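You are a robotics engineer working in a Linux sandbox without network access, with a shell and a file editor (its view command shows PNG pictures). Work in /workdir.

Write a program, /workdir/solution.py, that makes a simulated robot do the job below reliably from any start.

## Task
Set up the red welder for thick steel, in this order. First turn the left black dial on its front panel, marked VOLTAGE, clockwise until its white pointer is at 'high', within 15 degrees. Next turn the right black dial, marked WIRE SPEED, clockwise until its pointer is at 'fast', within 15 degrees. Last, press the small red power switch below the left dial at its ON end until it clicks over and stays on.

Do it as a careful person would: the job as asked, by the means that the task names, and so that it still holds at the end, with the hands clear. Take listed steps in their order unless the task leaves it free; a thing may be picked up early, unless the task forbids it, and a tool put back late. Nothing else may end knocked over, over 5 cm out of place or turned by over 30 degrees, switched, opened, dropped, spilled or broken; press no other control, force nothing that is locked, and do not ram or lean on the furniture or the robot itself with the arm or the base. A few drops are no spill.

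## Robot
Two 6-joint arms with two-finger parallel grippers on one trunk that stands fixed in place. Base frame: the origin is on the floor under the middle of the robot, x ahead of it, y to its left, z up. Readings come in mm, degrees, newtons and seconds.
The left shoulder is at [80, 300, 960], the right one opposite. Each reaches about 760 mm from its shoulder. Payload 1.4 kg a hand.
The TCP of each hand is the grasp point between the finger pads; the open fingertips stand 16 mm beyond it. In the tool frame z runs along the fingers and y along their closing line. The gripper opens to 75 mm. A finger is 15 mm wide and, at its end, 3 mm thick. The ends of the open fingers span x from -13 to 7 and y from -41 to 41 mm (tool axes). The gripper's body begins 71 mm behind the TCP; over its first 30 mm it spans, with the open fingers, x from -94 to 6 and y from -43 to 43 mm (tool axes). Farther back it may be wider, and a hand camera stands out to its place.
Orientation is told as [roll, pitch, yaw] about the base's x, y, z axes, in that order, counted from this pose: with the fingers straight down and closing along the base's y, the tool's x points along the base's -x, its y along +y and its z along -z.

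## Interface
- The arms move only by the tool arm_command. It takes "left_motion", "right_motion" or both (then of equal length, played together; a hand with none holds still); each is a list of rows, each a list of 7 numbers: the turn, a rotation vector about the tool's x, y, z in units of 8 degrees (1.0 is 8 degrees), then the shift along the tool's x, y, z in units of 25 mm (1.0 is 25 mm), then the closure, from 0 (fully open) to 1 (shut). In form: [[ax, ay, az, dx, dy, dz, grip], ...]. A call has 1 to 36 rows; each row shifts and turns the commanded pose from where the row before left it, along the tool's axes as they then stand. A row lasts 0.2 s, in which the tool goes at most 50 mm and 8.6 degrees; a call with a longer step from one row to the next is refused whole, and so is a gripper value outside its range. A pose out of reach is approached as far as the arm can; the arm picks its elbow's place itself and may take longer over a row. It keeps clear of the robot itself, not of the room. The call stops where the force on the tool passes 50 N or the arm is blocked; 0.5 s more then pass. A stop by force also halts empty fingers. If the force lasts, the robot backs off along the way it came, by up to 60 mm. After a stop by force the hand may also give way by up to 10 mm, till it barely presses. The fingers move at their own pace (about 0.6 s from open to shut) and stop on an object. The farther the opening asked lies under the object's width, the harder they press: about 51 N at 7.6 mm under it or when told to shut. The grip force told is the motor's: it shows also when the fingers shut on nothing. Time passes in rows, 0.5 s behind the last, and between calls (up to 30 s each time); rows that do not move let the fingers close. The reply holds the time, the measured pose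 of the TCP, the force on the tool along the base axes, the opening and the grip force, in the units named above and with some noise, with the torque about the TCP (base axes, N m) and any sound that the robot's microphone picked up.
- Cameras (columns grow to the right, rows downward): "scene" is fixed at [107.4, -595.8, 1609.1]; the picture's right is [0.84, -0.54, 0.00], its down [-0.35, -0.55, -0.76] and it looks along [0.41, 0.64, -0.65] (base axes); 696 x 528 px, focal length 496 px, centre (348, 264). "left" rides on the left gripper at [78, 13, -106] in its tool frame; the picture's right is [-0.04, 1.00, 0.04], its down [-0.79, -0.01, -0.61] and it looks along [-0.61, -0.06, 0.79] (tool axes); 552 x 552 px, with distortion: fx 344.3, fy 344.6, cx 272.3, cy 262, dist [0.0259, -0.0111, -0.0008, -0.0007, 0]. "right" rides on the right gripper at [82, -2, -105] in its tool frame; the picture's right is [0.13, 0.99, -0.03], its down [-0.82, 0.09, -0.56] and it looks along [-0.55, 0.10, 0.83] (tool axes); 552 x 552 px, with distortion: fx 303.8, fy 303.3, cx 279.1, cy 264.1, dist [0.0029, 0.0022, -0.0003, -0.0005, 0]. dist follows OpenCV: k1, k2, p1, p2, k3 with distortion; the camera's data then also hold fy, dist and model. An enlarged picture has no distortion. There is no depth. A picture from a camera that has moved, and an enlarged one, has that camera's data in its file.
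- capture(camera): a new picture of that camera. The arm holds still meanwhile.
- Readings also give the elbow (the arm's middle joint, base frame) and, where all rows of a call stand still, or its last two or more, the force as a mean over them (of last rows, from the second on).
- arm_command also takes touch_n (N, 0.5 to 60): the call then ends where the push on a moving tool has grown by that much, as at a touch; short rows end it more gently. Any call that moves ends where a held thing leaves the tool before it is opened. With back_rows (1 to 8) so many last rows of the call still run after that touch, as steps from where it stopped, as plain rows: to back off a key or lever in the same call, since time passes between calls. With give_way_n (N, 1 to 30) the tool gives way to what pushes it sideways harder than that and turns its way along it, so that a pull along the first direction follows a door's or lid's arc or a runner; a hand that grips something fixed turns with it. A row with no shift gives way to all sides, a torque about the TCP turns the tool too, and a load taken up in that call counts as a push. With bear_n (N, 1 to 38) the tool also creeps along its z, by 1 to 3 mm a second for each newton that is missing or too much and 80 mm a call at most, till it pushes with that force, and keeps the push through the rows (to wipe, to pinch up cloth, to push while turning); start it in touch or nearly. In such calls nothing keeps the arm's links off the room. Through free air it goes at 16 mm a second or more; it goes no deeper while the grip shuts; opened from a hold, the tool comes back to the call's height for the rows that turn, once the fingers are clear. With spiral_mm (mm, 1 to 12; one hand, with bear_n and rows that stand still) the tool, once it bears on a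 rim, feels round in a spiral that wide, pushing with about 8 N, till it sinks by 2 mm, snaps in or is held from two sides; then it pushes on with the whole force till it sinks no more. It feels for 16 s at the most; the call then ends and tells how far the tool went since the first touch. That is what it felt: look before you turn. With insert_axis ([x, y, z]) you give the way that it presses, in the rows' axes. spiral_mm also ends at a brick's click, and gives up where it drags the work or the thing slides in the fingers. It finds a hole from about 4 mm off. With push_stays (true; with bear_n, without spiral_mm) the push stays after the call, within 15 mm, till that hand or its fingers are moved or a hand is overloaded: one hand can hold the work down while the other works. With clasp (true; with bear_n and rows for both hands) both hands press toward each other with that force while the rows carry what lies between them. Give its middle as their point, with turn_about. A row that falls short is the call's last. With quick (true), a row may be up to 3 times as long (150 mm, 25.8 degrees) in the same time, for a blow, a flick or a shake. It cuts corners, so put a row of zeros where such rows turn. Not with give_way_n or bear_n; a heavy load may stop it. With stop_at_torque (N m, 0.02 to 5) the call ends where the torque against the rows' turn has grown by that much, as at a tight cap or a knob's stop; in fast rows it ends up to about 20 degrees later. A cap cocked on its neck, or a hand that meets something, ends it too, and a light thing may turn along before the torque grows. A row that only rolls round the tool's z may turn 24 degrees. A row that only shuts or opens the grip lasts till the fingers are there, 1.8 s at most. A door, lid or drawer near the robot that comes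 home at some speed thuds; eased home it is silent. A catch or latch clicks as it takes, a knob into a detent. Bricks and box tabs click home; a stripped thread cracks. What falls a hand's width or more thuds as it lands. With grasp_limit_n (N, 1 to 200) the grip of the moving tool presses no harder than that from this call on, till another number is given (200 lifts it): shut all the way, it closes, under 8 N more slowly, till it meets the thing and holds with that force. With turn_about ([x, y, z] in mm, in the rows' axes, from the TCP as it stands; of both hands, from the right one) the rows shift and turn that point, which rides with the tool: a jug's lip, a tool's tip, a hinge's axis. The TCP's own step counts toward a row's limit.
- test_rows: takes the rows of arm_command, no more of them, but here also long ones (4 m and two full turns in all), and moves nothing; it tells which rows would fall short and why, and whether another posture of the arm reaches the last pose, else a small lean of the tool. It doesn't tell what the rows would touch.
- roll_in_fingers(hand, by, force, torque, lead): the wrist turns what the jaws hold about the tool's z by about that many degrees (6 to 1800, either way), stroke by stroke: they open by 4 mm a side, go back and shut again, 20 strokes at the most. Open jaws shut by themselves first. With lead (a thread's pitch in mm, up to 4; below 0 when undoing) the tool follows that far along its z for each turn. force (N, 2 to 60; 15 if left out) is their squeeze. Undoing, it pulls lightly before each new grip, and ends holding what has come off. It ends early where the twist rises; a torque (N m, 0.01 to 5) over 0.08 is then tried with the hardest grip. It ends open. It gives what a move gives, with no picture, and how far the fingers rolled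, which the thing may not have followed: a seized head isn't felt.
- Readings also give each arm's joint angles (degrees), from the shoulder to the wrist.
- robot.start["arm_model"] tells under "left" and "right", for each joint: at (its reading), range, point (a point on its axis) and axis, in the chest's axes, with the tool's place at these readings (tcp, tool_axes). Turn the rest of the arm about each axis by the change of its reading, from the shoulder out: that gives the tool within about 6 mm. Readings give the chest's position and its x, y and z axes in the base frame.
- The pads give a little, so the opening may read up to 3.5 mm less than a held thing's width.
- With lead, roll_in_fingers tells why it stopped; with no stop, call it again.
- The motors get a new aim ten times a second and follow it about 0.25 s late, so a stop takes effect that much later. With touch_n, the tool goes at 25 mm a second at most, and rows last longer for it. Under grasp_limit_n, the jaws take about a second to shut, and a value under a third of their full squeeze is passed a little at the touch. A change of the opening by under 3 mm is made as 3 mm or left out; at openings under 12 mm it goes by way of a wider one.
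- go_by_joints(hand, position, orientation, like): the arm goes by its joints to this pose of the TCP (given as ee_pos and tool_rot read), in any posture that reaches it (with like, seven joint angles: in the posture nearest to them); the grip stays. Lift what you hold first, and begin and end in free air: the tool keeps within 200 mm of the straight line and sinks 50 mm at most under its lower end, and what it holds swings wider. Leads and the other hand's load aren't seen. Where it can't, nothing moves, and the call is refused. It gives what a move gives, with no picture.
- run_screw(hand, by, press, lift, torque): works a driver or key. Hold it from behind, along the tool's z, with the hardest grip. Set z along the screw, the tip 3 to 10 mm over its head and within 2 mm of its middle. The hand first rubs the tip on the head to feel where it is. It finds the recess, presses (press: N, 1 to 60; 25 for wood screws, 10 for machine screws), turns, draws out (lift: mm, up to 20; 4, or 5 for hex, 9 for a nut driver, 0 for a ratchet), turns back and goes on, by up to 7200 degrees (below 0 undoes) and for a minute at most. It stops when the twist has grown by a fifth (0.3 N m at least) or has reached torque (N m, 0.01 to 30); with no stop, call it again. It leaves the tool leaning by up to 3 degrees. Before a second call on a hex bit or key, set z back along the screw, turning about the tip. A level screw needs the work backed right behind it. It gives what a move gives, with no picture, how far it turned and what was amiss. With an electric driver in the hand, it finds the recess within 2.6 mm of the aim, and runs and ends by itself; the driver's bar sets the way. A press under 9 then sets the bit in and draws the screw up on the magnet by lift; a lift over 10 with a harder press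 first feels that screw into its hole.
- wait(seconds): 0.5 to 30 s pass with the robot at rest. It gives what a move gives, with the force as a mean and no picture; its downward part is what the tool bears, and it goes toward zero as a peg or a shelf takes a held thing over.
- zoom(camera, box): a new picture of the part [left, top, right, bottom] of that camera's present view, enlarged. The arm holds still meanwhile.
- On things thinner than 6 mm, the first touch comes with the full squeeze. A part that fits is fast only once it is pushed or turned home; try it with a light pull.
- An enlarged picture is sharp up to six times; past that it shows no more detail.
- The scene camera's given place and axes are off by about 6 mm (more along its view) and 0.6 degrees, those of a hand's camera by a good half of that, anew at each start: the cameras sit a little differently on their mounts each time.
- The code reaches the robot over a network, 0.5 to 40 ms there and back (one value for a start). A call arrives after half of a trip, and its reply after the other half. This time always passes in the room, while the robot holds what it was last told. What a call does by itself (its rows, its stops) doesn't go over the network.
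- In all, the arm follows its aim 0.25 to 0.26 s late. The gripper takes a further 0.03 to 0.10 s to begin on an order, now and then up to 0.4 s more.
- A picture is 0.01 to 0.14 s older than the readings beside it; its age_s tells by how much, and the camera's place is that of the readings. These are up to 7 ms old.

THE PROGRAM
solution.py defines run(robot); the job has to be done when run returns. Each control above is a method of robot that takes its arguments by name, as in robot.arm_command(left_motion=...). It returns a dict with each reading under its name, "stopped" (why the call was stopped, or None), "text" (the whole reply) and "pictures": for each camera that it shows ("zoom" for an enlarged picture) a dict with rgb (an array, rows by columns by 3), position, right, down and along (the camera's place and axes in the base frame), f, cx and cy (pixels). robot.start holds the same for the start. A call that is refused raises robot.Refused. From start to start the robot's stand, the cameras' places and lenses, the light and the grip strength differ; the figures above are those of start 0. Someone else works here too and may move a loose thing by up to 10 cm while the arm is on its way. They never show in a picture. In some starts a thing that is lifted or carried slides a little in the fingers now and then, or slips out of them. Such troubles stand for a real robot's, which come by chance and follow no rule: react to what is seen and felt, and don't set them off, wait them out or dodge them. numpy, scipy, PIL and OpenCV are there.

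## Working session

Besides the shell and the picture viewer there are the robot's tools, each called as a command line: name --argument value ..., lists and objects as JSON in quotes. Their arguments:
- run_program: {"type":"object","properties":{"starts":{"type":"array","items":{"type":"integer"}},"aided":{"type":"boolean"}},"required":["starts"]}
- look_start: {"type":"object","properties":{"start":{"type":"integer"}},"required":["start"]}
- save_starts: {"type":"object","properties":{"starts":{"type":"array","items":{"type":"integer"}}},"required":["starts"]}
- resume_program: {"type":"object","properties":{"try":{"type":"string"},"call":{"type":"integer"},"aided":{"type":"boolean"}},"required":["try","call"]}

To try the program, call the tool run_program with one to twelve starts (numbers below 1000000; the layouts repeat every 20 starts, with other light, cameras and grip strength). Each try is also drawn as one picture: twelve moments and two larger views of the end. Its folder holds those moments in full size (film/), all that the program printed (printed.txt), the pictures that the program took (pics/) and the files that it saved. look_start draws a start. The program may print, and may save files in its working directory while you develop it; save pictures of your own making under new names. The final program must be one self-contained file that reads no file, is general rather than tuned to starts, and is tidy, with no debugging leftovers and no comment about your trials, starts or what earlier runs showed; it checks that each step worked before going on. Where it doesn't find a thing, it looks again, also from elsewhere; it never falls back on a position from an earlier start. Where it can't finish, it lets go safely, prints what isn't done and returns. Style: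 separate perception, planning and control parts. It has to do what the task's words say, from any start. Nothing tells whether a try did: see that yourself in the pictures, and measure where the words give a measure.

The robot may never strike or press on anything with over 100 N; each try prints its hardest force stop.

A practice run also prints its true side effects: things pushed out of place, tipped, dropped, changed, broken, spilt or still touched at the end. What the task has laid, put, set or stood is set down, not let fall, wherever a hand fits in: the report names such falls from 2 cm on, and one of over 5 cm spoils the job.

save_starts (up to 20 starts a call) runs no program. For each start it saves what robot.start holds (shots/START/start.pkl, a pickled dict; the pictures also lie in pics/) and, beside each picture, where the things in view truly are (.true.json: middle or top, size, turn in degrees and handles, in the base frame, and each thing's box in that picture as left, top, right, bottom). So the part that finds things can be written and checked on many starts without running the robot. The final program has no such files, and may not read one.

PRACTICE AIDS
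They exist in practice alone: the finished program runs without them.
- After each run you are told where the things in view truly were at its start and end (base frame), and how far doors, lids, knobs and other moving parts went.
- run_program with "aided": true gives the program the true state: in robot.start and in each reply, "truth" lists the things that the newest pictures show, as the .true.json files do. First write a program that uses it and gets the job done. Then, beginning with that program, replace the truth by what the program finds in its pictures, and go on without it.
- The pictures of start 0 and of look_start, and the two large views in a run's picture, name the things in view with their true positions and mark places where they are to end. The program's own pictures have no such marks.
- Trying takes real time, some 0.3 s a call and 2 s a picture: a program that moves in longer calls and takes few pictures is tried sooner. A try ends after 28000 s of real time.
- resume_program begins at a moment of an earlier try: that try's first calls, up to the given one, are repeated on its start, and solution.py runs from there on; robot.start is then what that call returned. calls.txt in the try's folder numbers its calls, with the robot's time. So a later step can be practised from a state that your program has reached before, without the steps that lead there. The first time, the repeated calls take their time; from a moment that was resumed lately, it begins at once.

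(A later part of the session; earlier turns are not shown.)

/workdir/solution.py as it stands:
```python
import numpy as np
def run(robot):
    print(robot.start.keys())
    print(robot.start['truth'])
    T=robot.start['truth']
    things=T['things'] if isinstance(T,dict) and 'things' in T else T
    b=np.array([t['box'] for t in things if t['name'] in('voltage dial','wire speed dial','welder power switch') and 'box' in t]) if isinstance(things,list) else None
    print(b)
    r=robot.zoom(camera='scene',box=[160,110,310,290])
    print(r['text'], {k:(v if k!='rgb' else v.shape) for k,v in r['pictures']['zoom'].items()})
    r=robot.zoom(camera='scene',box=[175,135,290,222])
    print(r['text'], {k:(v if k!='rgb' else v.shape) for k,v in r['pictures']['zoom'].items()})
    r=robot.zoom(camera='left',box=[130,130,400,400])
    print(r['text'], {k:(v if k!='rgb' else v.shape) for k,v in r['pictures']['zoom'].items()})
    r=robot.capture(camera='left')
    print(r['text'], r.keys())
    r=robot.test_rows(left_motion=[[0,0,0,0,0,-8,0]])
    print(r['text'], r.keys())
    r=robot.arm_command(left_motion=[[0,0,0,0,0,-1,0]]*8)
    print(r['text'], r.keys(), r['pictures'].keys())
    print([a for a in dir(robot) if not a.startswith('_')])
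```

View /workdir/runs/002_start1/pics/001_zoom.png

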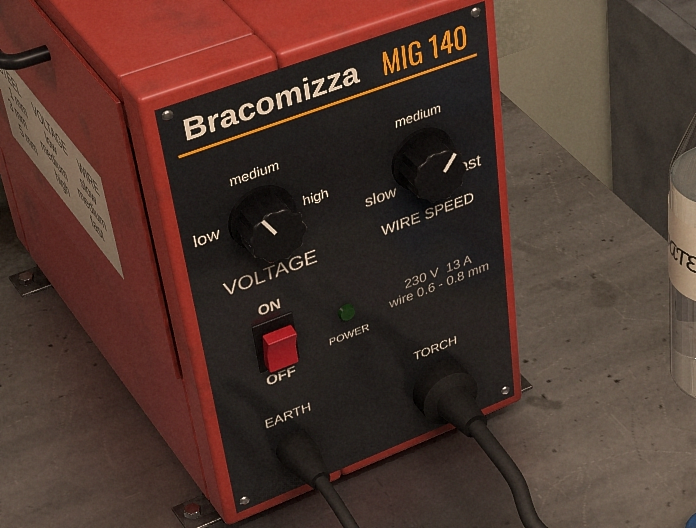

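View /workdir/runs/002_start1/pics/002_zoom.png

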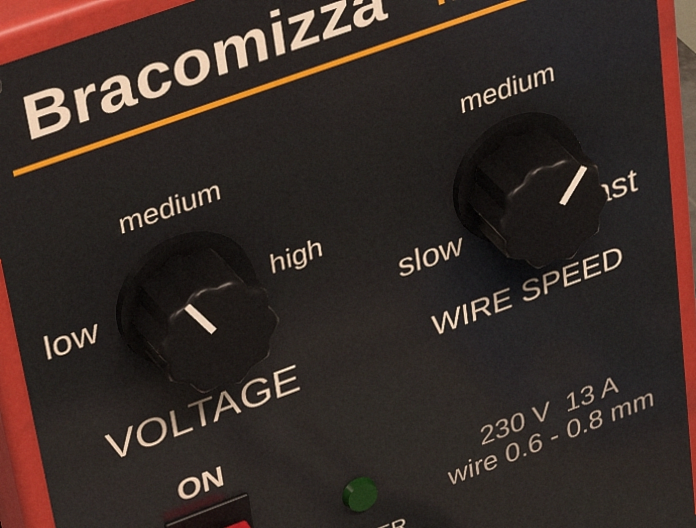

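View /workdir/runs/002_start1/film.png

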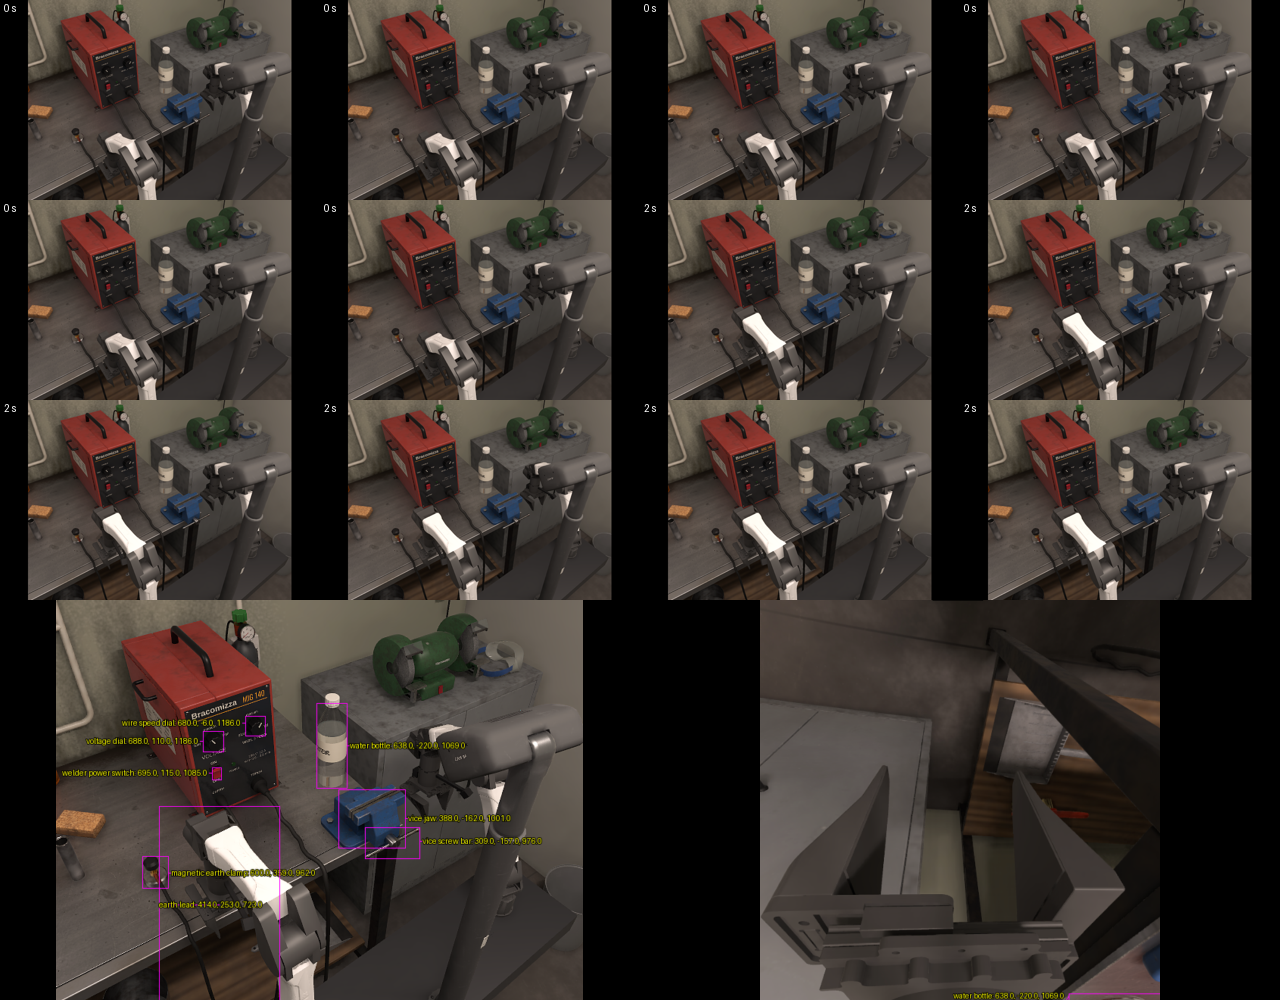

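save_starts --starts '[20,21,22,23,24,25,26,27,28,29,30,31,32,33,34,35,36,37,38,39]'

```text
shots/20: start.pkl, pics/000_scene.true.json, pics/000_right.true.json, pics/000_left.true.json
shots/21: start.pkl, pics/000_scene.true.json, pics/000_right.true.json, pics/000_left.true.json
shots/22: start.pkl, pics/000_scene.true.json, pics/000_right.true.json, pics/000_left.true.json
shots/23: start.pkl, pics/000_scene.true.json, pics/000_right.true.json, pics/000_left.true.json
shots/24: start.pkl, pics/000_scene.true.json, pics/000_right.true.json, pics/000_left.true.json
shots/25: start.pkl, pics/000_scene.true.json, pics/000_right.true.json, pics/000_left.true.json
shots/26: start.pkl, pics/000_scene.true.json, pics/000_right.true.json, pics/000_left.true.json
shots/27: start.pkl, pics/000_scene.true.json, pics/000_right.true.json, pics/000_left.true.json
shots/28: start.pkl, pics/000_scene.true.json, pics/000_right.true.json, pics/000_left.true.json
shots/29: start.pkl, pics/000_scene.true.json, pics/000_right.true.json, pics/000_left.true.json
shots/30: start.pkl, pics/000_scene.true.json, pics/000_right.true.json, pics/000_left.true.json
shots/31: start.pkl, pics/000_scene.true.json, pics/000_right.true.json, pics/000_left.true.json
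shots/32: start.pkl, pics/000_scene.true.json, pics/000_right.true.json, pics/000_left.true.json
shots/33: start.pkl, pics/000_scene.true.json, pics/000_right.true.json, pics/000_left.true.json
shots/34: start.pkl, pics/000_scene.true.json, pics/000_right.true.json, pics/000_left.true.json
shots/35: start.pkl, pics/000_scene.true.json, pics/000_right.true.json, pics/000_left.true.json
shots/36: start.pkl, pics/000_scene.true.json, pics/000_right.true.json, pics/000_left.true.json
shots/37: start.pkl, pics/000_scene.true.json, pics/000_right.true.json, pics/000_left.true.json
shots/38: start.pkl, pics/000_scene.true.json, pics/000_right.true.json, pics/000_left.true.json
shots/39: start.pkl, pics/000_scene.true.json, pics/000_right.true.json, pics/000_left.true.json
```

```bash
cd /workdir && python3 -c "
import json,pickle,numpy as np
for i0 in range(20):
  for i in (i0,i0+20):
    t=json.load(open(f'shots/{i}/pics/000_scene.true.json'))['things']
    s=pickle.load(open(f'shots/{i}/start.pkl','rb'))
    d={x['name']:x for x in t}
    v,w,p=d.get('voltage dial'),d.get('wire speed dial'),d.get('welder power switch')
    sc=np.linalg.norm(np.array(v['pivot'])-w['pivot'])
    print(i, np.round(s['left_ee_pos']),np.round(s['right_ee_pos']),np.round(s['pictures']['scene']['position']),v['pivot'],w['pivot'],round(sc),v['axis'][1],v['now'],w['now'],p and p['now'])
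"
```

```text
0 [393. 301. 894.] [ 306. -300.  884.] [ 107. -596. 1609.] [711.0, 71.0, 1094.0] [724.0, -35.0, 1094.0] 107 0.12 -30.0 40.0 -12.0
20 [394. 301. 889.] [ 306. -298.  884.] [ 230.  734. 1548.] [711.0, 71.0, 1094.0] [724.0, -35.0, 1094.0] 107 0.12 -30.0 40.0 -12.0
1 [302. 298. 890.] [ 379. -409.  884.] [-306.  549. 1962.] [702.0, 109.0, 1186.0] [694.0, -7.0, 1186.0] 116 -0.06 -30.0 40.0 -12.0
21 [303. 300. 889.] [ 380. -408.  884.] [-118. -978. 1819.] [702.0, 109.0, 1186.0] [694.0, -7.0, 1186.0] 116 -0.06 -30.0 40.0 -12.0
2 [399. 297. 885.] [ 486. -198.  878.] [ 356. -385. 1730.] [670.0, -86.0, 1053.0] [659.0, -188.0, 1053.0] 103 -0.1 -30.0 40.0 -12.0
22 [399. 302. 885.] [ 484. -195.  874.] [ 268. 1199. 2075.] [670.0, -86.0, 1053.0] [659.0, -188.0, 1053.0] 103 -0.1 -30.0 40.0 -12.0
3 [397. 299. 885.] [ 307. -300.  885.] [ -28.  605. 1979.] [727.0, 30.0, 1043.0] [723.0, -72.0, 1043.0] 102 -0.03 -30.0 40.0 -12.0
23 [398. 298. 886.] [ 306. -302.  885.] [-132. -696. 1844.] [727.0, 30.0, 1043.0] [723.0, -72.0, 1043.0] 102 -0.03 -30.0 40.0 -12.0
4 [398. 300. 885.] [ 306. -300.  884.] [ 150. -696. 2005.] [723.0, 65.0, 1034.0] [728.0, -37.0, 1034.0] 102 0.04 -30.0 40.0 -12.0
24 [398. 298. 885.] [ 306. -300.  885.] [ -11. -770. 1858.] [723.0, 65.0, 1034.0] [728.0, -37.0, 1034.0] 102 0.04 -30.0 40.0 -12.0
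5 [304. 300. 884.] [ 293. -377.  884.] [ 196. -606. 1835.] [771.0, 15.0, 1191.0] [771.0, -102.0, 1191.0] 117 0.0 -30.0 40.0 -12.0
25 [304. 300. 884.] [ 293. -377.  885.] [  41. -522. 1805.] [771.0, 15.0, 1191.0] [771.0, -102.0, 1191.0] 117 0.0 -30.0 40.0 -12.0
6 [ 236.  463. 1034.] [ 379. -408.  885.] [ 549.  608. 1949.] [670.0, 104.0, 1199.0] [674.0, -13.0, 1199.0] 117 0.04 -30.0 40.0 -12.0
26 [ 237.  463. 1034.] [ 379. -409.  884.] [ 254.  772. 1770.] [670.0, 104.0, 1199.0] [674.0, -13.0, 1199.0] 117 0.04 -30.0 40.0 -12.0
7 [397. 300. 885.] [ 379. -409.  885.] [ 696.  529. 1754.] [699.0, 24.0, 1083.0] [703.0, -81.0, 1083.0] 105 0.04 -30.0 40.0 -12.0
27 [397. 298. 885.] [ 379. -407.  884.] [ -184. -1035.  2215.] [699.0, 24.0, 1083.0] [703.0, -81.0, 1083.0] 105 0.04 -30.0 40.0 -12.0
8 [305. 302. 887.] [ 378. -410.  886.] [ 130.  622. 1694.] [747.0, 71.0, 1189.0] [756.0, -46.0, 1189.0] 117 0.07 -30.0 40.0 -12.0
28 [306. 300. 887.] [ 380. -411.  886.] [  35. -971. 1899.] [747.0, 71.0, 1189.0] [756.0, -46.0, 1189.0] 117 0.07 -30.0 40.0 -12.0
9 [398. 304. 887.] [ 489. -198.  887.] [ 155.  581. 1596.] [678.0, -70.0, 1084.0] [667.0, -176.0, 1084.0] 107 -0.11 -30.0 40.0 -12.0
29 [398. 300. 888.] [ 484. -196.  888.] [-159. 1061. 2075.] [678.0, -70.0, 1084.0] [667.0, -176.0, 1084.0] 107 -0.11 -30.0 40.0 -12.0
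10 [394. 300. 893.] [ 308. -301.  885.] [ 831.  647. 1537.] [718.0, -92.0, 1043.0] [709.0, -194.0, 1043.0] 102 -0.09 -30.0 40.0 -12.0
30 [393. 300. 892.] [ 309. -301.  885.] [ 164.  518. 1652.] [718.0, -92.0, 1043.0] [709.0, -194.0, 1043.0] 102 -0.09 -30.0 40.0 -12.0
11 [395. 302. 895.] [ 378. -411.  886.] [ 200. -501. 1869.] [750.0, 26.0, 1157.0] [751.0, -87.0, 1157.0] 113 0.01 -30.0 40.0 -12.0
31 [396. 302. 895.] [ 378. -410.  886.] [  192. -1099.  1770.] [750.0, 26.0, 1157.0] [751.0, -87.0, 1157.0] 113 0.01 -30.0 40.0 -12.0
12 [305. 300. 887.] [ 306. -302.  884.] [  32. -985. 1782.] [727.0, 112.0, 1176.0] [720.0, -2.0, 1176.0] 114 -0.05 -30.0 40.0 -12.0
32 [304. 298. 887.] [ 306. -302.  884.] [ -18. -908. 1855.] [727.0, 112.0, 1176.0] [720.0, -2.0, 1176.0] 114 -0.05 -30.0 40.0 -12.0
13 [397. 298. 885.] [ 499. -301.  877.] [ 284.  547. 1659.] [646.0, -46.0, 1045.0] [643.0, -147.0, 1045.0] 101 -0.04 -30.0 40.0 -12.0
33 [ 306.  302. 1032.] [ 237. -463. 1034.] [ 116. -631. 1728.] [646.0, -46.0, 1045.0] [643.0, -147.0, 1045.0] 101 -0.04 -30.0 40.0 -12.0
14 [397. 298. 886.] [ 307. -300.  884.] [ 145. -640. 1523.] [653.0, 75.0, 1038.0] [664.0, -27.0, 1038.0] 103 0.12 -30.0 40.0 -12.0
34 [397. 297. 885.] [ 308. -298.  884.] [ 195. -679. 1492.] [653.0, 75.0, 1038.0] [664.0, -27.0, 1038.0] 103 0.12 -30.0 40.0 -12.0
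15 [ 237.  463. 1034.] [ 305. -300.  884.] [ 217.  705. 1876.] [713.0, 144.0, 1194.0] [726.0, 27.0, 1194.0] 118 0.11 -30.0 40.0 -12.0
35 [ 237.  463. 1034.] [ 303. -300.  880.] [ -70.  772. 2158.] [713.0, 144.0, 1194.0] [726.0, 27.0, 1194.0] 118 0.11 -30.0 40.0 -12.0
16 [397. 300. 885.] [ 304. -300.  884.] [  13. -500. 1596.] [701.0, 85.0, 1046.0] [712.0, -17.0, 1046.0] 103 0.11 -30.0 40.0 -12.0
36 [397. 300. 884.] [ 305. -299.  884.] [   7.  507. 1611.] [701.0, 85.0, 1046.0] [712.0, -17.0, 1046.0] 103 0.11 -30.0 40.0 -12.0
17 [306. 302. 885.] [ 378. -408.  885.] [ -49.  516. 1628.] [680.0, 42.0, 1152.0] [681.0, -72.0, 1152.0] 114 0.01 -30.0 40.0 -12.0
37 [305. 302. 886.] [ 378. -412.  886.] [ 256. -780. 1658.] [680.0, 42.0, 1152.0] [681.0, -72.0, 1152.0] 114 0.01 -30.0 40.0 -12.0
18 [ 241.  467. 1033.] [ 378. -410.  886.] [ 186.  577. 1944.] [723.0, 97.0, 1203.0] [736.0, -20.0, 1203.0] 118 0.11 -30.0 40.0 -12.0
38 [ 241.  465. 1034.] [ 378. -410.  886.] [  42. -634. 1725.] [723.0, 97.0, 1203.0] [736.0, -20.0, 1203.0] 118 0.11 -30.0 40.0 -12.0
19 [398. 302. 886.] [ 378. -409.  884.] [ 176. -654. 1649.] [675.0, 37.0, 1062.0] [677.0, -66.0, 1062.0] 103 0.02 -30.0 40.0 -12.0
39 [398. 303. 885.] [ 378. -409.  884.] [ 460.  704. 1537.] [675.0, 37.0, 1062.0] [677.0, -66.0, 1062.0] 103 0.02 -30.0 40.0 -12.0
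```

```bash
mkdir -p /workdir/dev && cd /workdir && cat > dev/kin.py <<'EOF'
import numpy as np
from scipy.spatial.transform import Rotation as Rot
FINGERS_DOWN=np.diag([-1.,1.,-1.])
def unit(v): v=np.asarray(v,float); return v/np.linalg.norm(v)
def turn(axis,deg): return Rot.from_rotvec(unit(axis)*np.radians(deg)).as_matrix()
def pose(R,p):
    T=np.eye(4);T[:3,:3]=R;T[:3,3]=p;return T
def tool_pose(r,h): return pose(Rot.from_euler('xyz',r[h+'_tool_rot'],degrees=True).as_matrix()@FINGERS_DOWN,r[h+'_ee_pos'])
class Kin:
    def __init__(s,start,h):
        m=start['arm_model'][h]; s.m=m
        c=np.array(start['chest position'])
        k=[0,1,3,4,5,6]
        s.at=np.array(m['at'])[k]; s.range=np.array(m['range'])[k]
        s.pt=np.array(m['point'])[k]+c; s.ax=np.array([unit(m['axis'][i]) for i in k])
        s.T0=pose(Rot.from_matrix(np.array(m['tool_axes']).T).as_matrix(),np.array(m['tcp'])+c)
        z=s.T0[:3,2]
        W=s.pt[5]+z*((s.pt[4]-s.pt[5])@z)
        s.w=s.T0[:3,:3].T@(W-s.T0[:3,3])
        s.l=[np.linalg.norm(s.pt[2]-s.pt[1]),np.linalg.norm(s.pt[3]-s.pt[2]),np.linalg.norm(W-s.pt[3])]
        s.off=np.linalg.norm((s.pt[1]-s.pt[0])[:2]); s.sg=np.sign(s.ax[0][2])
    def fk(s,q):
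        T=np.eye(4)
        for i in range(6):
            R=turn(s.ax[i],q[i]-s.at[i]); T=T@pose(R,s.pt[i]-R@s.pt[i])
        return T@s.T0
    def ik(s,T):
        R=T[:3,:3];W=T[:3,3]+R@s.w
        e=unit([*(W-s.pt[0])[:2],0]); n=np.array([-e[1],e[0],0]); up=np.array([0,0,1.])
        z=R[:,2]; d=unit(z-n*(z@n))
        S=np.array([*s.pt[0][:2],s.pt[1][2]])+s.off*e
        P=W-s.l[2]*d; v=P-S; L=np.linalg.norm(v); a,b=s.l[:2]
        slack=a+b-L
        Lc=min(L,a+b)
        el=np.degrees(np.arccos(np.clip((Lc**2-a*a-b*b)/(2*a*b),-1,1)))
        sh=np.degrees(np.arctan2(v@e,v[2])-np.arccos(np.clip((a*a+Lc**2-b*b)/(2*a*Lc),-1,1)))
        E=S+a*(np.sin(np.radians(sh))*e+np.cos(np.radians(sh))*up)
        wp=np.degrees(np.arctan2(d@e,d[2]))%360-sh-el
        yaw5=np.degrees(np.arcsin(z@n))
        a5=np.cross(n,d)
        roll=np.degrees(np.arctan2(np.cross(a5,R[:,0])@z,a5@R[:,0]))
        return dict(q=np.array([s.sg*np.degrees(np.arctan2(e[1],e[0])),sh,el,wp,90-s.sg*yaw5,s.sg*roll]),slack=slack,E=E,P=P,W=W,S=S)
EOF
cat > dev/t1.py <<'EOF'
import pickle,sys
sys.path.insert(0,'dev')
from kin import *
np.set_printoptions(precision=2,suppress=True)
for i in (0,1,2,6):
    s=pickle.load(open(f'shots/{i}/start.pkl','rb'))
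    for h in('left','right'):
        k=Kin(s,h); print(i,h,k.l,k.w,k.off,k.at,k.ik(tool_pose(s,h))['q'], Rot.from_matrix(k.T0[:3,:3].T@tool_pose(s,h)[:3,:3]).magnitude())
for i in range(40):
    s=pickle.load(open(f'shots/{i}/start.pkl','rb'))
    for h in('left','right'):
        T=tool_pose(s,h);p=s['pictures'][h]
        print(i,h[0],T[:3,:3].T@(p['position']-T[:3,3]),T[:3,:3].T@p['along'],T[:3,:3].T@p['right'],p['f'],end=' | ')
    print()
EOF
python3 dev/t1.py
```

```text
0 left [np.float64(263.9942991808724), np.float64(252.19952418670425), np.float64(74.00626377939398)] [ -44.01    0.06 -166.3 ] 20.00024999843751 [-0.33 26.28 91.95 62.64 89.48 -0.28] [-0.31 26.28 78.19 76.43 89.5  -0.21] 0.0010987861538555228
0 right [np.float64(264.0214006477504), np.float64(252.31171197548477), np.float64(74.00852606625755)] [ -44.07   -0.04 -166.28] 20.00024999843751 [  0.35   7.93 118.38  53.53  90.39  -0.24] [  0.35   7.88 104.73  67.19  90.4   -0.25] 0.0008632485966917401
1 left [np.float64(264.03738371677593), np.float64(252.27197624785836), np.float64(73.99341257443814)] [ -44.04    0.05 -166.28] 20.00024999843751 [  0.22   7.47 117.79  55.34  89.78  -0.23] [  0.21   7.43 104.08  69.09  89.8   -0.29] 0.0009080670215445294
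1 right [np.float64(263.9594097583945), np.float64(252.24791376738875), np.float64(73.94264394911275)] [ -44.02   -0.06 -166.29] 20.028230076569415 [-16.53  26.13  94.36  59.31  90.37 -17.08] [-16.54  26.12  80.63  73.04  90.35 -17.04] 0.0009250230768374686
2 left [np.float64(263.9915718351629), np.float64(252.29613552331713), np.float64(74.01917036775174)] [ -43.98    0.05 -166.33] 20.000249998437518 [ 0.33 26.68 93.26 59.45 89.64 -0.31] [ 0.31 26.65 79.49 73.26 89.6  -0.29] 0.0009415660752194232
2 right [np.float64(264.04344339521106), np.float64(252.29017024053866), np.float64(74.05520311522972)] [ -43.98    0.04 -166.23] 19.96847515460307 [12.4  51.25 54.1  74.   90.23 12.31] [12.41 51.18 40.42 87.74 90.25 12.31] 0.00039715656252067193
6 left [np.float64(263.9732941037787), np.float64(252.18415889980085), np.float64(73.95398062067116)] [ -44.01    0.05 -166.32] 20.041955992367622 [-36.21   1.35  90.84  87.59  90.45 -35.86] [-36.2    1.33  77.1  101.36  90.46 -35.8 ] 0.0008477732647907568
6 right [np.float64(263.97516928681006), np.float64(252.23683315487452), np.float64(73.95368578649375)] [ -43.99   -0.02 -166.36] 20.000000000000007 [-16.42  26.03  94.39  59.36  90.31 -16.94] [-16.43  26.03  80.6   73.15  90.35 -16.93] 0.0007910182649358749
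0 l [  79.27   11.8  -106.98] [-0.61 -0.06  0.79] [-0.04  1.    0.04] 344.3 | 0 r [  83.34   -1.26 -105.29] [-0.55  0.1   0.83] [ 0.13  0.99 -0.03] 303.8 | 
1 l [  87.12    6.87 -110.12] [-0.64  0.    0.77] [-0.01  1.   -0.02] 315.4 | 1 r [  86.17   -7.   -108.2 ] [-0.67  0.09  0.73] [ 0.08  1.   -0.05] 347.1 | 
2 l [  85.37   10.82 -110.68] [-0.64 -0.11  0.76] [-0.06  0.99  0.09] 286.3 | 2 r [  86.8    -4.53 -107.26] [-0.56  0.05  0.83] [ 0.01  1.   -0.05] 302.6 | 
3 l [  84.62    2.83 -109.51] [-0.62 -0.12  0.78] [-0.11  0.99  0.06] 334.6 | 3 r [  87.24   -8.15 -107.92] [-0.65  0.05  0.76] [ 0.01  1.   -0.05] 336.8 | 
4 l [  81.23    4.39 -105.84] [-0.58 -0.05  0.81] [-0.1   1.   -0.01] 292.8 | 4 r [  80.5   -11.13 -108.46] [-0.62  0.11  0.78] [ 0.16  0.99 -0.01] 331.5 | 
5 l [  84.22   12.75 -109.78] [-0.64 -0.01  0.76] [-0.11  0.99 -0.09] 276.6 | 5 r [  81.54   -1.51 -107.88] [-0.64  0.03  0.77] [ 0.05  1.   -0.  ] 333.3 | 
6 l [  84.14    8.14 -109.79] [-0.6  -0.06  0.8 ] [-0.03  1.    0.06] 310.1 | 6 r [  85.86   -6.72 -110.31] [-0.58  0.06  0.81] [0.12 0.99 0.01] 330.2 | 
7 l [  79.67    6.82 -108.84] [-0.57 -0.11  0.81] [-0.08  0.99  0.08] 284.4 | 7 r [  83.12   -5.2  -107.76] [-0.65  0.09  0.75] [ 0.12  0.99 -0.01] 335.3 | 
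8 l [  83.54   12.97 -107.23] [-0.63 -0.03  0.78] [-0.13  0.99 -0.07] 292.4 | 8 r [  88.13   -4.83 -109.39] [-0.65  0.1   0.75] [ 0.11  0.99 -0.03] 309.6 | 
9 l [  90.02   10.04 -110.  ] [-0.59 -0.03  0.81] [-0.15  0.99 -0.07] 328.9 | 9 r [  89.09   -9.6  -109.53] [-0.55  0.01  0.83] [-0.01  1.   -0.01] 332.5 | 
10 l [  85.01   11.12 -106.79] [-0.58 -0.02  0.82] [-0.04  1.    0.  ] 327.9 | 10 r [  85.2    -8.74 -107.  ] [-0.63  0.11  0.77] [ 0.15  0.99 -0.01] 313.0 | 
11 l [  80.92   11.51 -107.75] [-0.56 -0.04  0.82] [-0.14  0.99 -0.04] 336.5 | 11 r [  88.32   -8.52 -109.61] [-0.64  0.08  0.77] [0.14 0.99 0.01] 345.0 | 
12 l [  85.19    2.62 -105.37] [-0.6  -0.1   0.79] [-0.11  0.99  0.05] 307.5 | 12 r [  83.53   -8.23 -107.92] [-0.56  0.04  0.83] [ 0.05  1.   -0.01] 282.2 | 
13 l [  84.58    7.58 -106.11] [-0.67 -0.03  0.74] [-0.06  1.   -0.01] 332.8 | 13 r [  89.78   -8.47 -111.18] [-0.57  0.12  0.81] [ 0.19  0.98 -0.01] 304.9 | 
14 l [  87.05    6.75 -106.05] [-0.58 -0.11  0.8 ] [-0.19  0.98 -0.01] 302.3 | 14 r [  84.92   -7.05 -107.45] [-0.64  0.03  0.77] [0.12 0.99 0.06] 321.8 | 
15 l [  83.07    7.75 -106.82] [-0.65 -0.08  0.75] [-0.06  1.    0.05] 319.2 | 15 r [  89.07   -1.1  -107.39] [-0.64  0.01  0.77] [0.06 1.   0.04] 295.9 | 
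16 l [  81.65   12.75 -108.07] [-0.63 -0.02  0.77] [-0.14  0.99 -0.08] 329.5 | 16 r [  84.67   -4.3  -107.04] [-0.62  0.03  0.79] [0.12 0.99 0.06] 293.0 | 
17 l [  90.31    1.97 -108.95] [-0.6  -0.08  0.8 ] [-0.16  0.99 -0.02] 324.5 | 17 r [  83.08   -6.   -107.62] [-0.61  0.1   0.79] [ 0.14  0.99 -0.01] 282.2 | 
18 l [  88.47    4.52 -107.26] [-0.59 -0.07  0.81] [-0.17  0.98 -0.04] 311.1 | 18 r [  84.42   -1.52 -110.35] [-0.65  0.09  0.76] [0.15 0.99 0.01] 346.3 | 
19 l [  84.63    1.43 -110.29] [-0.64  0.01  0.77] [0.02 1.   0.01] 282.3 | 19 r [  86.5   -11.32 -111.42] [-0.54  0.05  0.84] [ 0.05  1.   -0.02] 324.2 | 
20 l [  88.24   13.24 -109.23] [-0.67 -0.08  0.74] [-0.08  1.    0.03] 305.0 | 20 r [  84.89   -9.57 -105.82] [-0.57  0.05  0.82] [0.1  1.   0.01] 344.0 | 
21 l [  83.76    8.09 -108.02] [-0.55 -0.05  0.84] [-0.14  0.99 -0.04] 294.7 | 21 r [  82.96   -2.52 -110.38] [-0.66  0.02  0.75] [0.05 1.   0.02] 299.3 | 
22 l [  83.9     9.93 -110.52] [-0.55 -0.12  0.83] [-0.12  0.99  0.06] 323.8 | 22 r [  83.38   -8.4  -109.05] [-0.57  0.06  0.82] [ 0.07  1.   -0.02] 342.1 | 
23 l [  88.16    4.06 -109.44] [-0.58 -0.09  0.81] [-0.08  1.    0.06] 319.7 | 23 r [  84.02   -9.2  -110.34] [-0.67  0.08  0.74] [0.18 0.98 0.05] 276.5 | 
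24 l [  81.9     7.59 -107.4 ] [-0.63 -0.07  0.78] [-0.17  0.98 -0.05] 370.2 | 24 r [  82.5    -9.05 -105.55] [-0.56  0.07  0.83] [ 0.1   0.99 -0.02] 278.3 | 
25 l [  82.27    2.69 -106.  ] [-0.63  0.    0.78] [-0.1   0.99 -0.09] 335.0 | 25 r [  82.15   -2.19 -106.48] [-0.54  0.08  0.84] [ 0.09  1.   -0.03] 344.6 | 
26 l [  83.89    2.63 -106.18] [-0.54 -0.06  0.84] [-0.15  0.99 -0.02] 272.6 | 26 r [  82.13   -2.42 -106.43] [-0.61  0.12  0.79] [ 0.06  0.99 -0.1 ] 280.9 | 
27 l [  81.36    1.39 -104.99] [-0.61 -0.05  0.79] [-0.17  0.98 -0.07] 311.5 | 27 r [  87.3    -6.97 -110.33] [-0.63  0.09  0.78] [ 0.05  1.   -0.07] 357.7 | 
28 l [  82.1    8.7 -106.6] [-0.66 -0.1   0.75] [-0.11  0.99  0.03] 291.0 | 28 r [  87.16   -4.84 -109.13] [-0.59  0.04  0.81] [0.14 0.99 0.06] 306.7 | 
29 l [  83.61    8.25 -106.22] [-0.58 -0.07  0.81] [-0.03  1.    0.06] 339.3 | 29 r [  84.71   -9.15 -110.88] [-0.59  0.02  0.81] [0.12 0.99 0.07] 287.4 | 
30 l [  78.19    3.85 -106.32] [-0.56 -0.11  0.82] [-0.08  0.99  0.08] 304.9 | 30 r [  77.43   -9.2  -105.79] [-0.63  0.01  0.78] [ 0.01  1.   -0.01] 314.6 | 
31 l [  86.36   12.97 -109.48] [-0.65 -0.02  0.76] [-0.08  1.   -0.05] 305.8 | 31 r [  81.36   -5.13 -106.99] [-0.57  0.04  0.82] [0.15 0.99 0.06] 344.2 | 
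32 l [  87.4    12.52 -108.96] [-0.57 -0.    0.82] [-0.04  1.   -0.03] 330.6 | 32 r [  84.93   -9.81 -108.28] [-0.58  0.06  0.81] [0.14 0.99 0.03] 345.9 | 
33 l [  81.2     5.34 -109.54] [-0.67 -0.1   0.74] [-0.12  0.99  0.02] 269.6 | 33 r [  79.7    -1.11 -106.39] [-0.57  0.03  0.82] [ 0.06  1.   -0.  ] 307.9 | 
34 l [  80.52   11.4  -109.24] [-0.65 -0.    0.76] [-0.03  1.   -0.03] 269.4 | 34 r [  89.49   -4.28 -108.53] [-0.63  0.1   0.77] [ 0.09  0.99 -0.06] 333.0 | 
35 l [  79.04   12.25 -108.88] [-0.63 -0.13  0.77] [-0.2   0.98  0.  ] 287.8 | 35 r [  86.11  -10.45 -109.79] [-0.58  0.12  0.81] [ 0.09  0.99 -0.08] 341.8 | 
36 l [  85.11    1.14 -105.1 ] [-0.67 -0.05  0.74] [-0.14  0.99 -0.06] 321.3 | 36 r [  84.45  -10.69 -110.43] [-0.66  0.13  0.74] [ 0.14  0.99 -0.05] 300.4 | 
37 l [  85.21   10.77 -107.99] [-0.66 -0.04  0.75] [-0.03  1.    0.03] 282.7 | 37 r [  88.33   -1.29 -107.  ] [-0.68 -0.01  0.73] [0.02 1.   0.02] 291.7 | 
38 l [  78.16    8.79 -106.86] [-0.59 -0.09  0.8 ] [-0.03  1.    0.09] 357.3 | 38 r [  81.12   -2.41 -109.64] [-0.56  0.08  0.82] [ 0.08  1.   -0.05] 313.5 | 
39 l [  90.82    6.87 -110.83] [-0.54 -0.03  0.84] [-0.09  1.   -0.02] 327.9 | 39 r [  85.13   -3.46 -107.88] [-0.65  0.11  0.75] [0.19 0.98 0.02] 340.4 | 
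```

```bash
cd /workdir && python3 - <<'EOF'
import re
s=open('dev/kin.py').read()
s=s.replace("s.sg=np.sign(s.ax[0][2])","s.sg=np.sign(s.ax[0][2]); s.q0=np.zeros(6); s.q0=s.at-s.ik(s.T0)['q']")
s=s.replace("dict(q=np.array(","dict(q=s.q0+np.array(")
s+='''
    def margin(s,T):
        r=s.ik(T); q=r['q']
        return r['slack'],min((q-s.range[:,0]).min(),(s.range[:,1]-q).min())
'''
open('dev/kin.py','w').write(s)
EOF
cat > dev/t2.py <<'EOF'
import pickle,sys,json
sys.path.insert(0,'dev')
from kin import *
np.set_printoptions(precision=2,suppress=True)
rolls=np.arange(-120,121,20)
print(' '*14,' '.join(f'{r:4d}' for r in rolls))
for i in range(20):
    s=pickle.load(open(f'shots/{i}/start.pkl','rb'))
    d={x['name']:x for x in json.load(open(f'shots/{i}/pics/000_scene.true.json'))['things']}
    for n in('voltage dial','wire speed dial','welder power switch'):
      for h in('left','right'):
        k=Kin(s,h); t=d[n]; ax=unit(d['voltage dial']['axis']); p=np.array(t['pivot'])-ax*(28 if 'dial' in n else 20)
        R0=np.column_stack([[0,0,-1],np.cross(ax,[0,0,-1]),ax])
        out=[]
        for r in rolls:
            o='   .'
            for th in sorted(range(-45,46,5),key=abs):
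                sl,m=k.margin(pose(R0@turn([0,0,1],r)@turn([0,1,0],th),p))
                if sl>8 and m>6: o=f'{th:4d}';break
            out.append(o)
        print(f'{i:2d} {n[:5]} {h:5s}',' '.join(out))
EOF
python3 dev/t2.py
```

```text
               -120 -100  -80  -60  -40  -20    0   20   40   60   80  100  120
 0 volta left     .    0    0    0    0    0    0    0    0    0    0    0    .
 0 volta right    .  -10  -10  -10  -10   -5   -5    0    0    0    0    0    .
 0 wire  left     .    0    0    0    0    .    .  -20  -20  -20  -20  -20    .
 0 wire  right    .    0    0    0    0    0    0    0    0    0    0    0    .
 0 welde left     .    0    0    0    0    0    0    0    0    0    0    0    .
 0 welde right    .   -5   -5   -5   -5    0    0    0    0    0    0    0    .
 1 volta left     .    0    0    0    0    0    0    0    0    0    0    0    .
 1 volta right    .    .    .    .    .    .    .    .    .    .    .    .    .
 1 wire  left     .    0    0    0    0    0   -5   -5   -5   -5   -5   -5    .
 1 wire  right    .  -10  -10  -10  -10  -10   -5    0    0    0    0    0    .
 1 welde left     .    0    0    0    0    0    0    0    0    0    0    0    .
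 1 welde right    .  -40  -35  -35    .    .    .    .    .    .   10    5    .
 2 volta left     .    0    0    0    0    0    0    0    0    0    0    0    .
 2 volta right    .    0    0    0    0    0    0    0    0    0    0    0    .
 2 wire  left     .    0    0    .    .    .    .    .    .  -30  -30  -30    .
 2 wire  right    .    0    0    0    0    0    0    0    0    0    0    0    .
 2 welde left     .    0    0    0    0    0    0    0    0    0    0    0    .
 2 welde right    .    0    0    0    0    0    0    0    0    0    0    0    .
 3 volta left     .    0    0    0    0    0    0    0    0    0    0    0    .
 3 volta right    .   -5  -10  -10   -5   -5    0    0    0    0    0    0    .
 3 wire  left     .    0    0    0    0    0  -10  -10  -15  -15  -15  -15    .
 3 wire  right    .    0    0    0    0    0    0    0    0    0    0    0    .
 3 welde left     .    0    0    0    0    0    0    0    0    0    0    0    .
 3 welde right    .  -10  -10   -5   -5    0    0    0    0    0    0    0    .
 4 volta left     .    0    0    0    0    0    0    0    0    0    0    0    .
 4 volta right    .  -10  -10  -10  -10   -5   -5    0    0    0    0    0    .
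 4 wire  left     .    0    0    0    0    0    0   -5  -10  -10  -10  -10    .
 4 wire  right    .    0    0    0    0    0    0    0    0    0    0    0    .
 4 welde left     .    0    0    0    0    0    0    0    0    0    0    0    .
 4 welde right    .  -10  -10  -10  -10   -5    0    0    0    0    0    0    .
 5 volta left     .    .    .    .    .    .    .    .    .    .    .    .    .
 5 volta right    .    .    .    .    .    .    .    .    .    .    .    .    .
 5 wire  left     .    .    .    .    .    .    .    .    .    .    .    .    .
 5 wire  right    .  -25  -15  -15  -15  -15  -15  -15  -10  -10    0    0    .
 5 welde left     .    0    0    0   -5  -15  -15  -15  -15  -15  -15  -20    .
 5 welde right    .    .  -35  -30    .    .    .    .    .    .    .    5    .
 6 volta left     .    0    0    0    0    0    0    0    0    0    0    0    .
 6 volta right    .    .  -30  -25  -25  -30    .    .    .    .    .    5    .
 6 wire  left     .    0    0    0    0   -5   -5  -10  -10  -10  -10  -10    .
 6 wire  right    .    0    0    0    0    0    0    0    0    0    0    0    .
 6 welde left     .    0    0    0    0    0    0    0    0    0    0    0    .
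 6 welde right    .  -15  -15  -15  -15  -10  -10   -5    0    0    0    0    .
 7 volta left     .    0    0    0    0    0    0    0    0    0    0    0    .
 7 volta right    .    0    0    0    0    0    0    0    0    0    0    0    .
 7 wire  left     .    0    0    0    0    .    .  -20  -20  -20  -20  -20    .
 7 wire  right    .    0    0    0    0    0    0    0    0    0    0    0    .
 7 welde left     .    0    0    0    0    0    0    0    0    0    0    0    .
 7 welde right    .    0    0    0    0    0    0    0    0    0    0    0    .
 8 volta left     .    0    0    0   -5  -10  -10  -15  -15  -15  -15  -15    .
 8 volta right    .    .    .    .    .    .    .    .    .    .    .    .    .
 8 wire  left     .    .    .    .    .    .    .    .    .    .    .    .    .
 8 wire  right    .    .  -20  -15  -15  -15  -15  -15  -15  -15    0    0    .
 8 welde left     .    0    0    0    0    0    0    0    0    0    0    0    .
 8 welde right    .    .    .    .    .    .    .    .    .    .    .    .    .
 9 volta left     .    0    0    0    0    0    0    0    0    0    0    0    .
 9 volta right    .    0    0    0    0    0    0    0    0    0    0    0    .
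 9 wire  left     .    0    5    .    .    .    .    .    .  -30  -30  -40    .
 9 wire  right    .    0    0    0    0    0    0    0    0    0    0    0    .
 9 welde left     .    0    0    0    0    0    0    0    0    0    0    0    .
 9 welde right    .    0    0    0    0    0    0    0    0    0    0    0    .
10 volta left     .    0    0    0    0   -5  -10  -15  -15  -15  -15  -15    .
10 volta right    .    0    0    0    0    0    0    0    0    0    0    0    .
10 wire  left     .    .    .    .    .    .    .    .    .    .    .    .    .
10 wire  right    .    0    0    0    0    0    0    0    0    0    0    0    .
10 welde left     .    0    0    0    0    0    0  -10  -10  -10  -15  -15    .
10 welde right    .    0    0    0    0    0    0    0    0    0    0    0    .
11 volta left     .    0    0    0  -10  -10  -15  -15  -15  -15  -15  -20    .
11 volta right    .    .  -35  -30  -30    .    .    .    .    .    .   10    .
11 wire  left     .    .    .    .    .    .    .    .    .    .    .    .    .
11 wire  right    .    0    0   -5   -5   -5    0    0    0    0    0    0    .
11 welde left     .    0    0    0    0    0    0    0    0   -5   -5    0    .
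11 welde right    .  -20  -20  -20  -20  -20    .    .    0    0    0    0    .
12 volta left     .    0    0    0    0    0    0    0    0    0    0    0    .
12 volta right    .    .    .    .    .    .    .    .    .    .    .    .    .
12 wire  left     .    0    0    0   -5   -5  -10  -10  -10  -10  -10  -10    .
12 wire  right    .  -20  -15  -15  -15  -15  -15  -10   -5    0    0    0    .
12 welde left     .    0    0    0    0    0    0    0    0    0    0    0    .
12 welde right    .    .    .    .    .    .    .    .    .    .    .    .    .
13 volta left     .    0    0    0    0    0    0    0    0    0    0    0    .
13 volta right    .    0    0    0    0    0    0    0    0    0    0    0    .
13 wire  left     .    0    0    0    0    0   -5  -10  -10  -10  -10  -10    .
13 wire  right    .    0    0    0    0    0    0    0    0    0    0    0    .
13 welde left     .    0    0    0    0    0    0    0    0    0    0    0    .
13 welde right    .    0    0    0    0    0    0    0    0    0    0    0    .
14 volta left     .    0    0    0    0    0    0    0    0    0    0    0    .
14 volta right    .    0    0    0    0    0    0    0    0    0    0    0    .
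14 wire  left     .    0    0    0    0    0    0    0    0    0    0    0  -30
14 wire  right    .    0    0    0    0    0    0    0    0    0    0    0    .
14 welde left     .    0    0    0    0    0    0    0    0    0    0    0    .
14 welde right    .    0    0    0    0    0    0    0    0    0    0    0    .
15 volta left     .    0    0    0    0    0    0    0    0    0    0    0    .
15 volta right    .    .    .    .    .    .    .    .    .    .    .    .    .
15 wire  left     .    0    0   -5    .  -15  -15  -15  -20  -20  -20  -25    .
15 wire  right    .    .  -25  -20  -20  -20  -20    .    .    .    .    0    .
15 welde left     .    0    0    0    0    0    0    0    0    0    0    0    .
15 welde right    .    .    .    .    .    .    .    .    .    .    .    .    .
16 volta left     .    0    0    0    0    0    0    0    0    0    0    0    .
16 volta right    .   -5   -5   -5   -5    0    0    0    0    0    0    0    .
16 wire  left     .    0    0    0    0    0    0    0   -5   -5   -5   -5    .
16 wire  right    .    0    0    0    0    0    0    0    0    0    0    0    .
16 welde left     .    0    0    0    0    0    0    0    0    0    0    0    .
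16 welde right    .   -5   -5   -5    0    0    0    0    0    0    0    0    .
17 volta left     .    0    0    0    0    0    0    0    0    0    0    0    .
17 volta right    .   -5   -5   -5   -5   -5   -5    0    0    0    0    0    .
17 wire  left     .    0    0    0    0  -10  -10  -15  -15  -15  -15  -15    .
17 wire  right    .    0    0    0    0    0    0    0    0    0    0    0    .
17 welde left     .    0    0    0    0    0    0    0    0    0    0    0    .
17 welde right    .    0    0    0    0    0    0    0    0    0    0    0    .
18 volta left     .    0    0    0    0    0   -5   -5   -5   -5   -5   -5    .
18 volta right    .    .    .    .    .    .    .    .    .    .    .    .    .
18 wire  left     .    .    .    .    .    .    .    .  -45  -40    .    .    .
18 wire  right    .    .  -20  -15  -15  -15  -15  -15  -15  -10    0    0    .
18 welde left     .    0    0    0    0    0    0    0    0    0    0    0    .
18 welde right    .    .  -35  -30    .    .    .    .    .    .    .    5    .
19 volta left     .    0    0    0    0    0    0    0    0    0    0    0    .
19 volta right    .    0    0    0    0    0    0    0    0    0    0    0    .
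19 wire  left     .    0    0    0    0    0    0    0    0   -5   -5    0    .
19 wire  right    .    0    0    0    0    0    0    0    0    0    0    0    .
19 welde left     .    0    0    0    0    0    0    0    0    0    0    0    .
19 welde right    .    0    0    0    0    0    0    0    0    0    0    0    .
```

```bash
cd /workdir && cat > dev/ctl.py <<'EOF'
import pickle
from scipy.spatial.transform import Slerp
np.set_printoptions(precision=1,suppress=True,linewidth=200)
LOG=[]
def between(A,B,mm=35,deg=7):
    rv=Rot.from_matrix(A[:3,:3].T@B[:3,:3]).as_rotvec()
    n=max(1,int(np.ceil(max(np.linalg.norm(B[:3,3]-A[:3,3])/mm,np.degrees(np.linalg.norm(rv))/deg))))
    return [pose(A[:3,:3]@Rot.from_rotvec(rv*t).as_matrix(),A[:3,3]+t*(B[:3,3]-A[:3,3])) for t in np.arange(1,n+1)/n]
class Arm:
    def __init__(s,robot,h):
        s.robot=robot;s.h=h;s.r=robot.start;s.cmd=tool_pose(s.r,h);s.grip=0.;s.kin=Kin(robot.start,h)
    @property
    def T(s): return tool_pose(s.r,s.h)
    def rep(s,tag):
        T=s.T;h=s.h;r=s.r
        print(tag,h,'t',r['t'],'pos',T[:3,3],'err',T[:3,3]-s.cmd[:3,3],'rot',np.degrees(Rot.from_matrix(T[:3,:3]@s.cmd[:3,:3].T).as_rotvec()),'F',r[h+'_contact_force'],'M',r[h+'_wrist_torque'],'op',r[h+'_opening'],r[h+'_gripper_force'],'q',r[h+'_joint angles'],r['stopped'],{k:v for k,v in r.items() if not k.startswith(('left_','right_','chest')) and k not in('t','text','stopped','pictures','truth') and 'allow' not in k})
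    def follow(s,poses,grip=None,tag='',**kw):
        if grip is not None: s.grip=grip
        for i in range(0,len(poses),36):
            rows=[]
            for P in poses[i:i+36]:
                D=np.linalg.inv(s.cmd)@P
                rows.append([*map(float,np.degrees(Rot.from_matrix(D[:3,:3]).as_rotvec())/8),*map(float,D[:3,3]/25),s.grip]); s.cmd=P
            s.r=s.robot.arm_command(**{s.h+'_motion':rows},**kw)
            s.rep(tag)
            if s.r['stopped']: break
        return s.r
    def go(s,*Ts,mm=35,deg=7,**kw):
        P=[];A=s.cmd
        for B in Ts: P+=between(A,B,mm,deg);A=B
        return s.follow(P,**kw)
    def pic(s,tag,box=None):
        r=s.robot.capture(camera=s.h) if box is None else s.robot.zoom(camera=s.h,box=box)
        p=list(r['pictures'].values())[0]
        LOG.append(dict(tag=tag,hand=s.h,pic=p,T=s.T,cmd=s.cmd,opening=s.r[s.h+'_opening'],q=s.r[s.h+'_joint angles'],truth=r.get('truth')))
        return p
def aim(yaw,pitch,roll=0):
    return turn([0,0,1],yaw)@turn([0,1,0],pitch-90)@FINGERS_DOWN@turn([0,0,1],roll)
EOF
cat > dev/e1.py <<'EOF'
def run(robot):
  try:
    d={x['name']:x for x in robot.start['truth']}
    v=np.array(d['voltage dial']['pivot']);w=np.array(d['wire speed dial']['pivot'])
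    right=unit(w-v); n=np.cross([0,0,1],right); yaw=np.degrees(np.arctan2(n[1],n[0]))
    for h,sg,c in(('left',1,v),('right',-1,w)):
        a=Arm(robot,h); a.rep('start')
        a.go(a.cmd,tag='zero'); a.go(a.cmd,tag='zero')
        p=a.cmd[:3,3]
        a.go(pose(a.cmd[:3,:3],[p[0],p[1],1000]),tag='up')
        a.go(a.cmd,tag='zero'); a.go(a.cmd,tag='zero')
        a.go(pose(aim(0,45),[p[0],p[1],1200]),tag='up2')
        a.go(pose(aim(-sg*30,40),[340,sg*200,1200]),tag='look')
        a.go(a.cmd,tag='zero')
        a.pic('look')
        a.go(pose(aim(-sg*30,55),[340,sg*200,1150]),tag='look')
        a.pic('look2')
        a.go(pose(aim(yaw,40),(v+w)/2-n*230+[0,0,-20]),tag='front')
        a.pic('front')
        a.pic('frontz',[138,138,414,414])
        a.go(pose(aim(yaw,35),c-n*100),tag='front2')
        a.pic('front2')
        a.go(pose(aim(yaw,0),c-n*100),tag='pre')
        a.pic('pre')
        a.go(pose(aim(yaw,0),c-n*65),tag='pre2')
        a.pic('pre2')
        a.go(pose(aim(yaw,0,-55),c-n*65),tag='pre3')
        a.pic('pre3')
        a.go(pose(aim(yaw,0,55),c-n*65),tag='pre4')
        a.pic('pre4')
        a.go(pose(aim(yaw,0,0),c-n*65),tag='pre5',grip=1)
        a.pic('pre5')
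        robot.capture(camera='scene')
        a.go(pose(aim(yaw,0,0),c-n*165),pose(aim(-sg*30,40),[340,sg*250,1200]),tag='look',grip=0)
  finally:
    pickle.dump(LOG,open('log.pkl','wb'))
EOF
cat dev/kin.py dev/ctl.py dev/e1.py > solution.py
```

```text
(no output)
```

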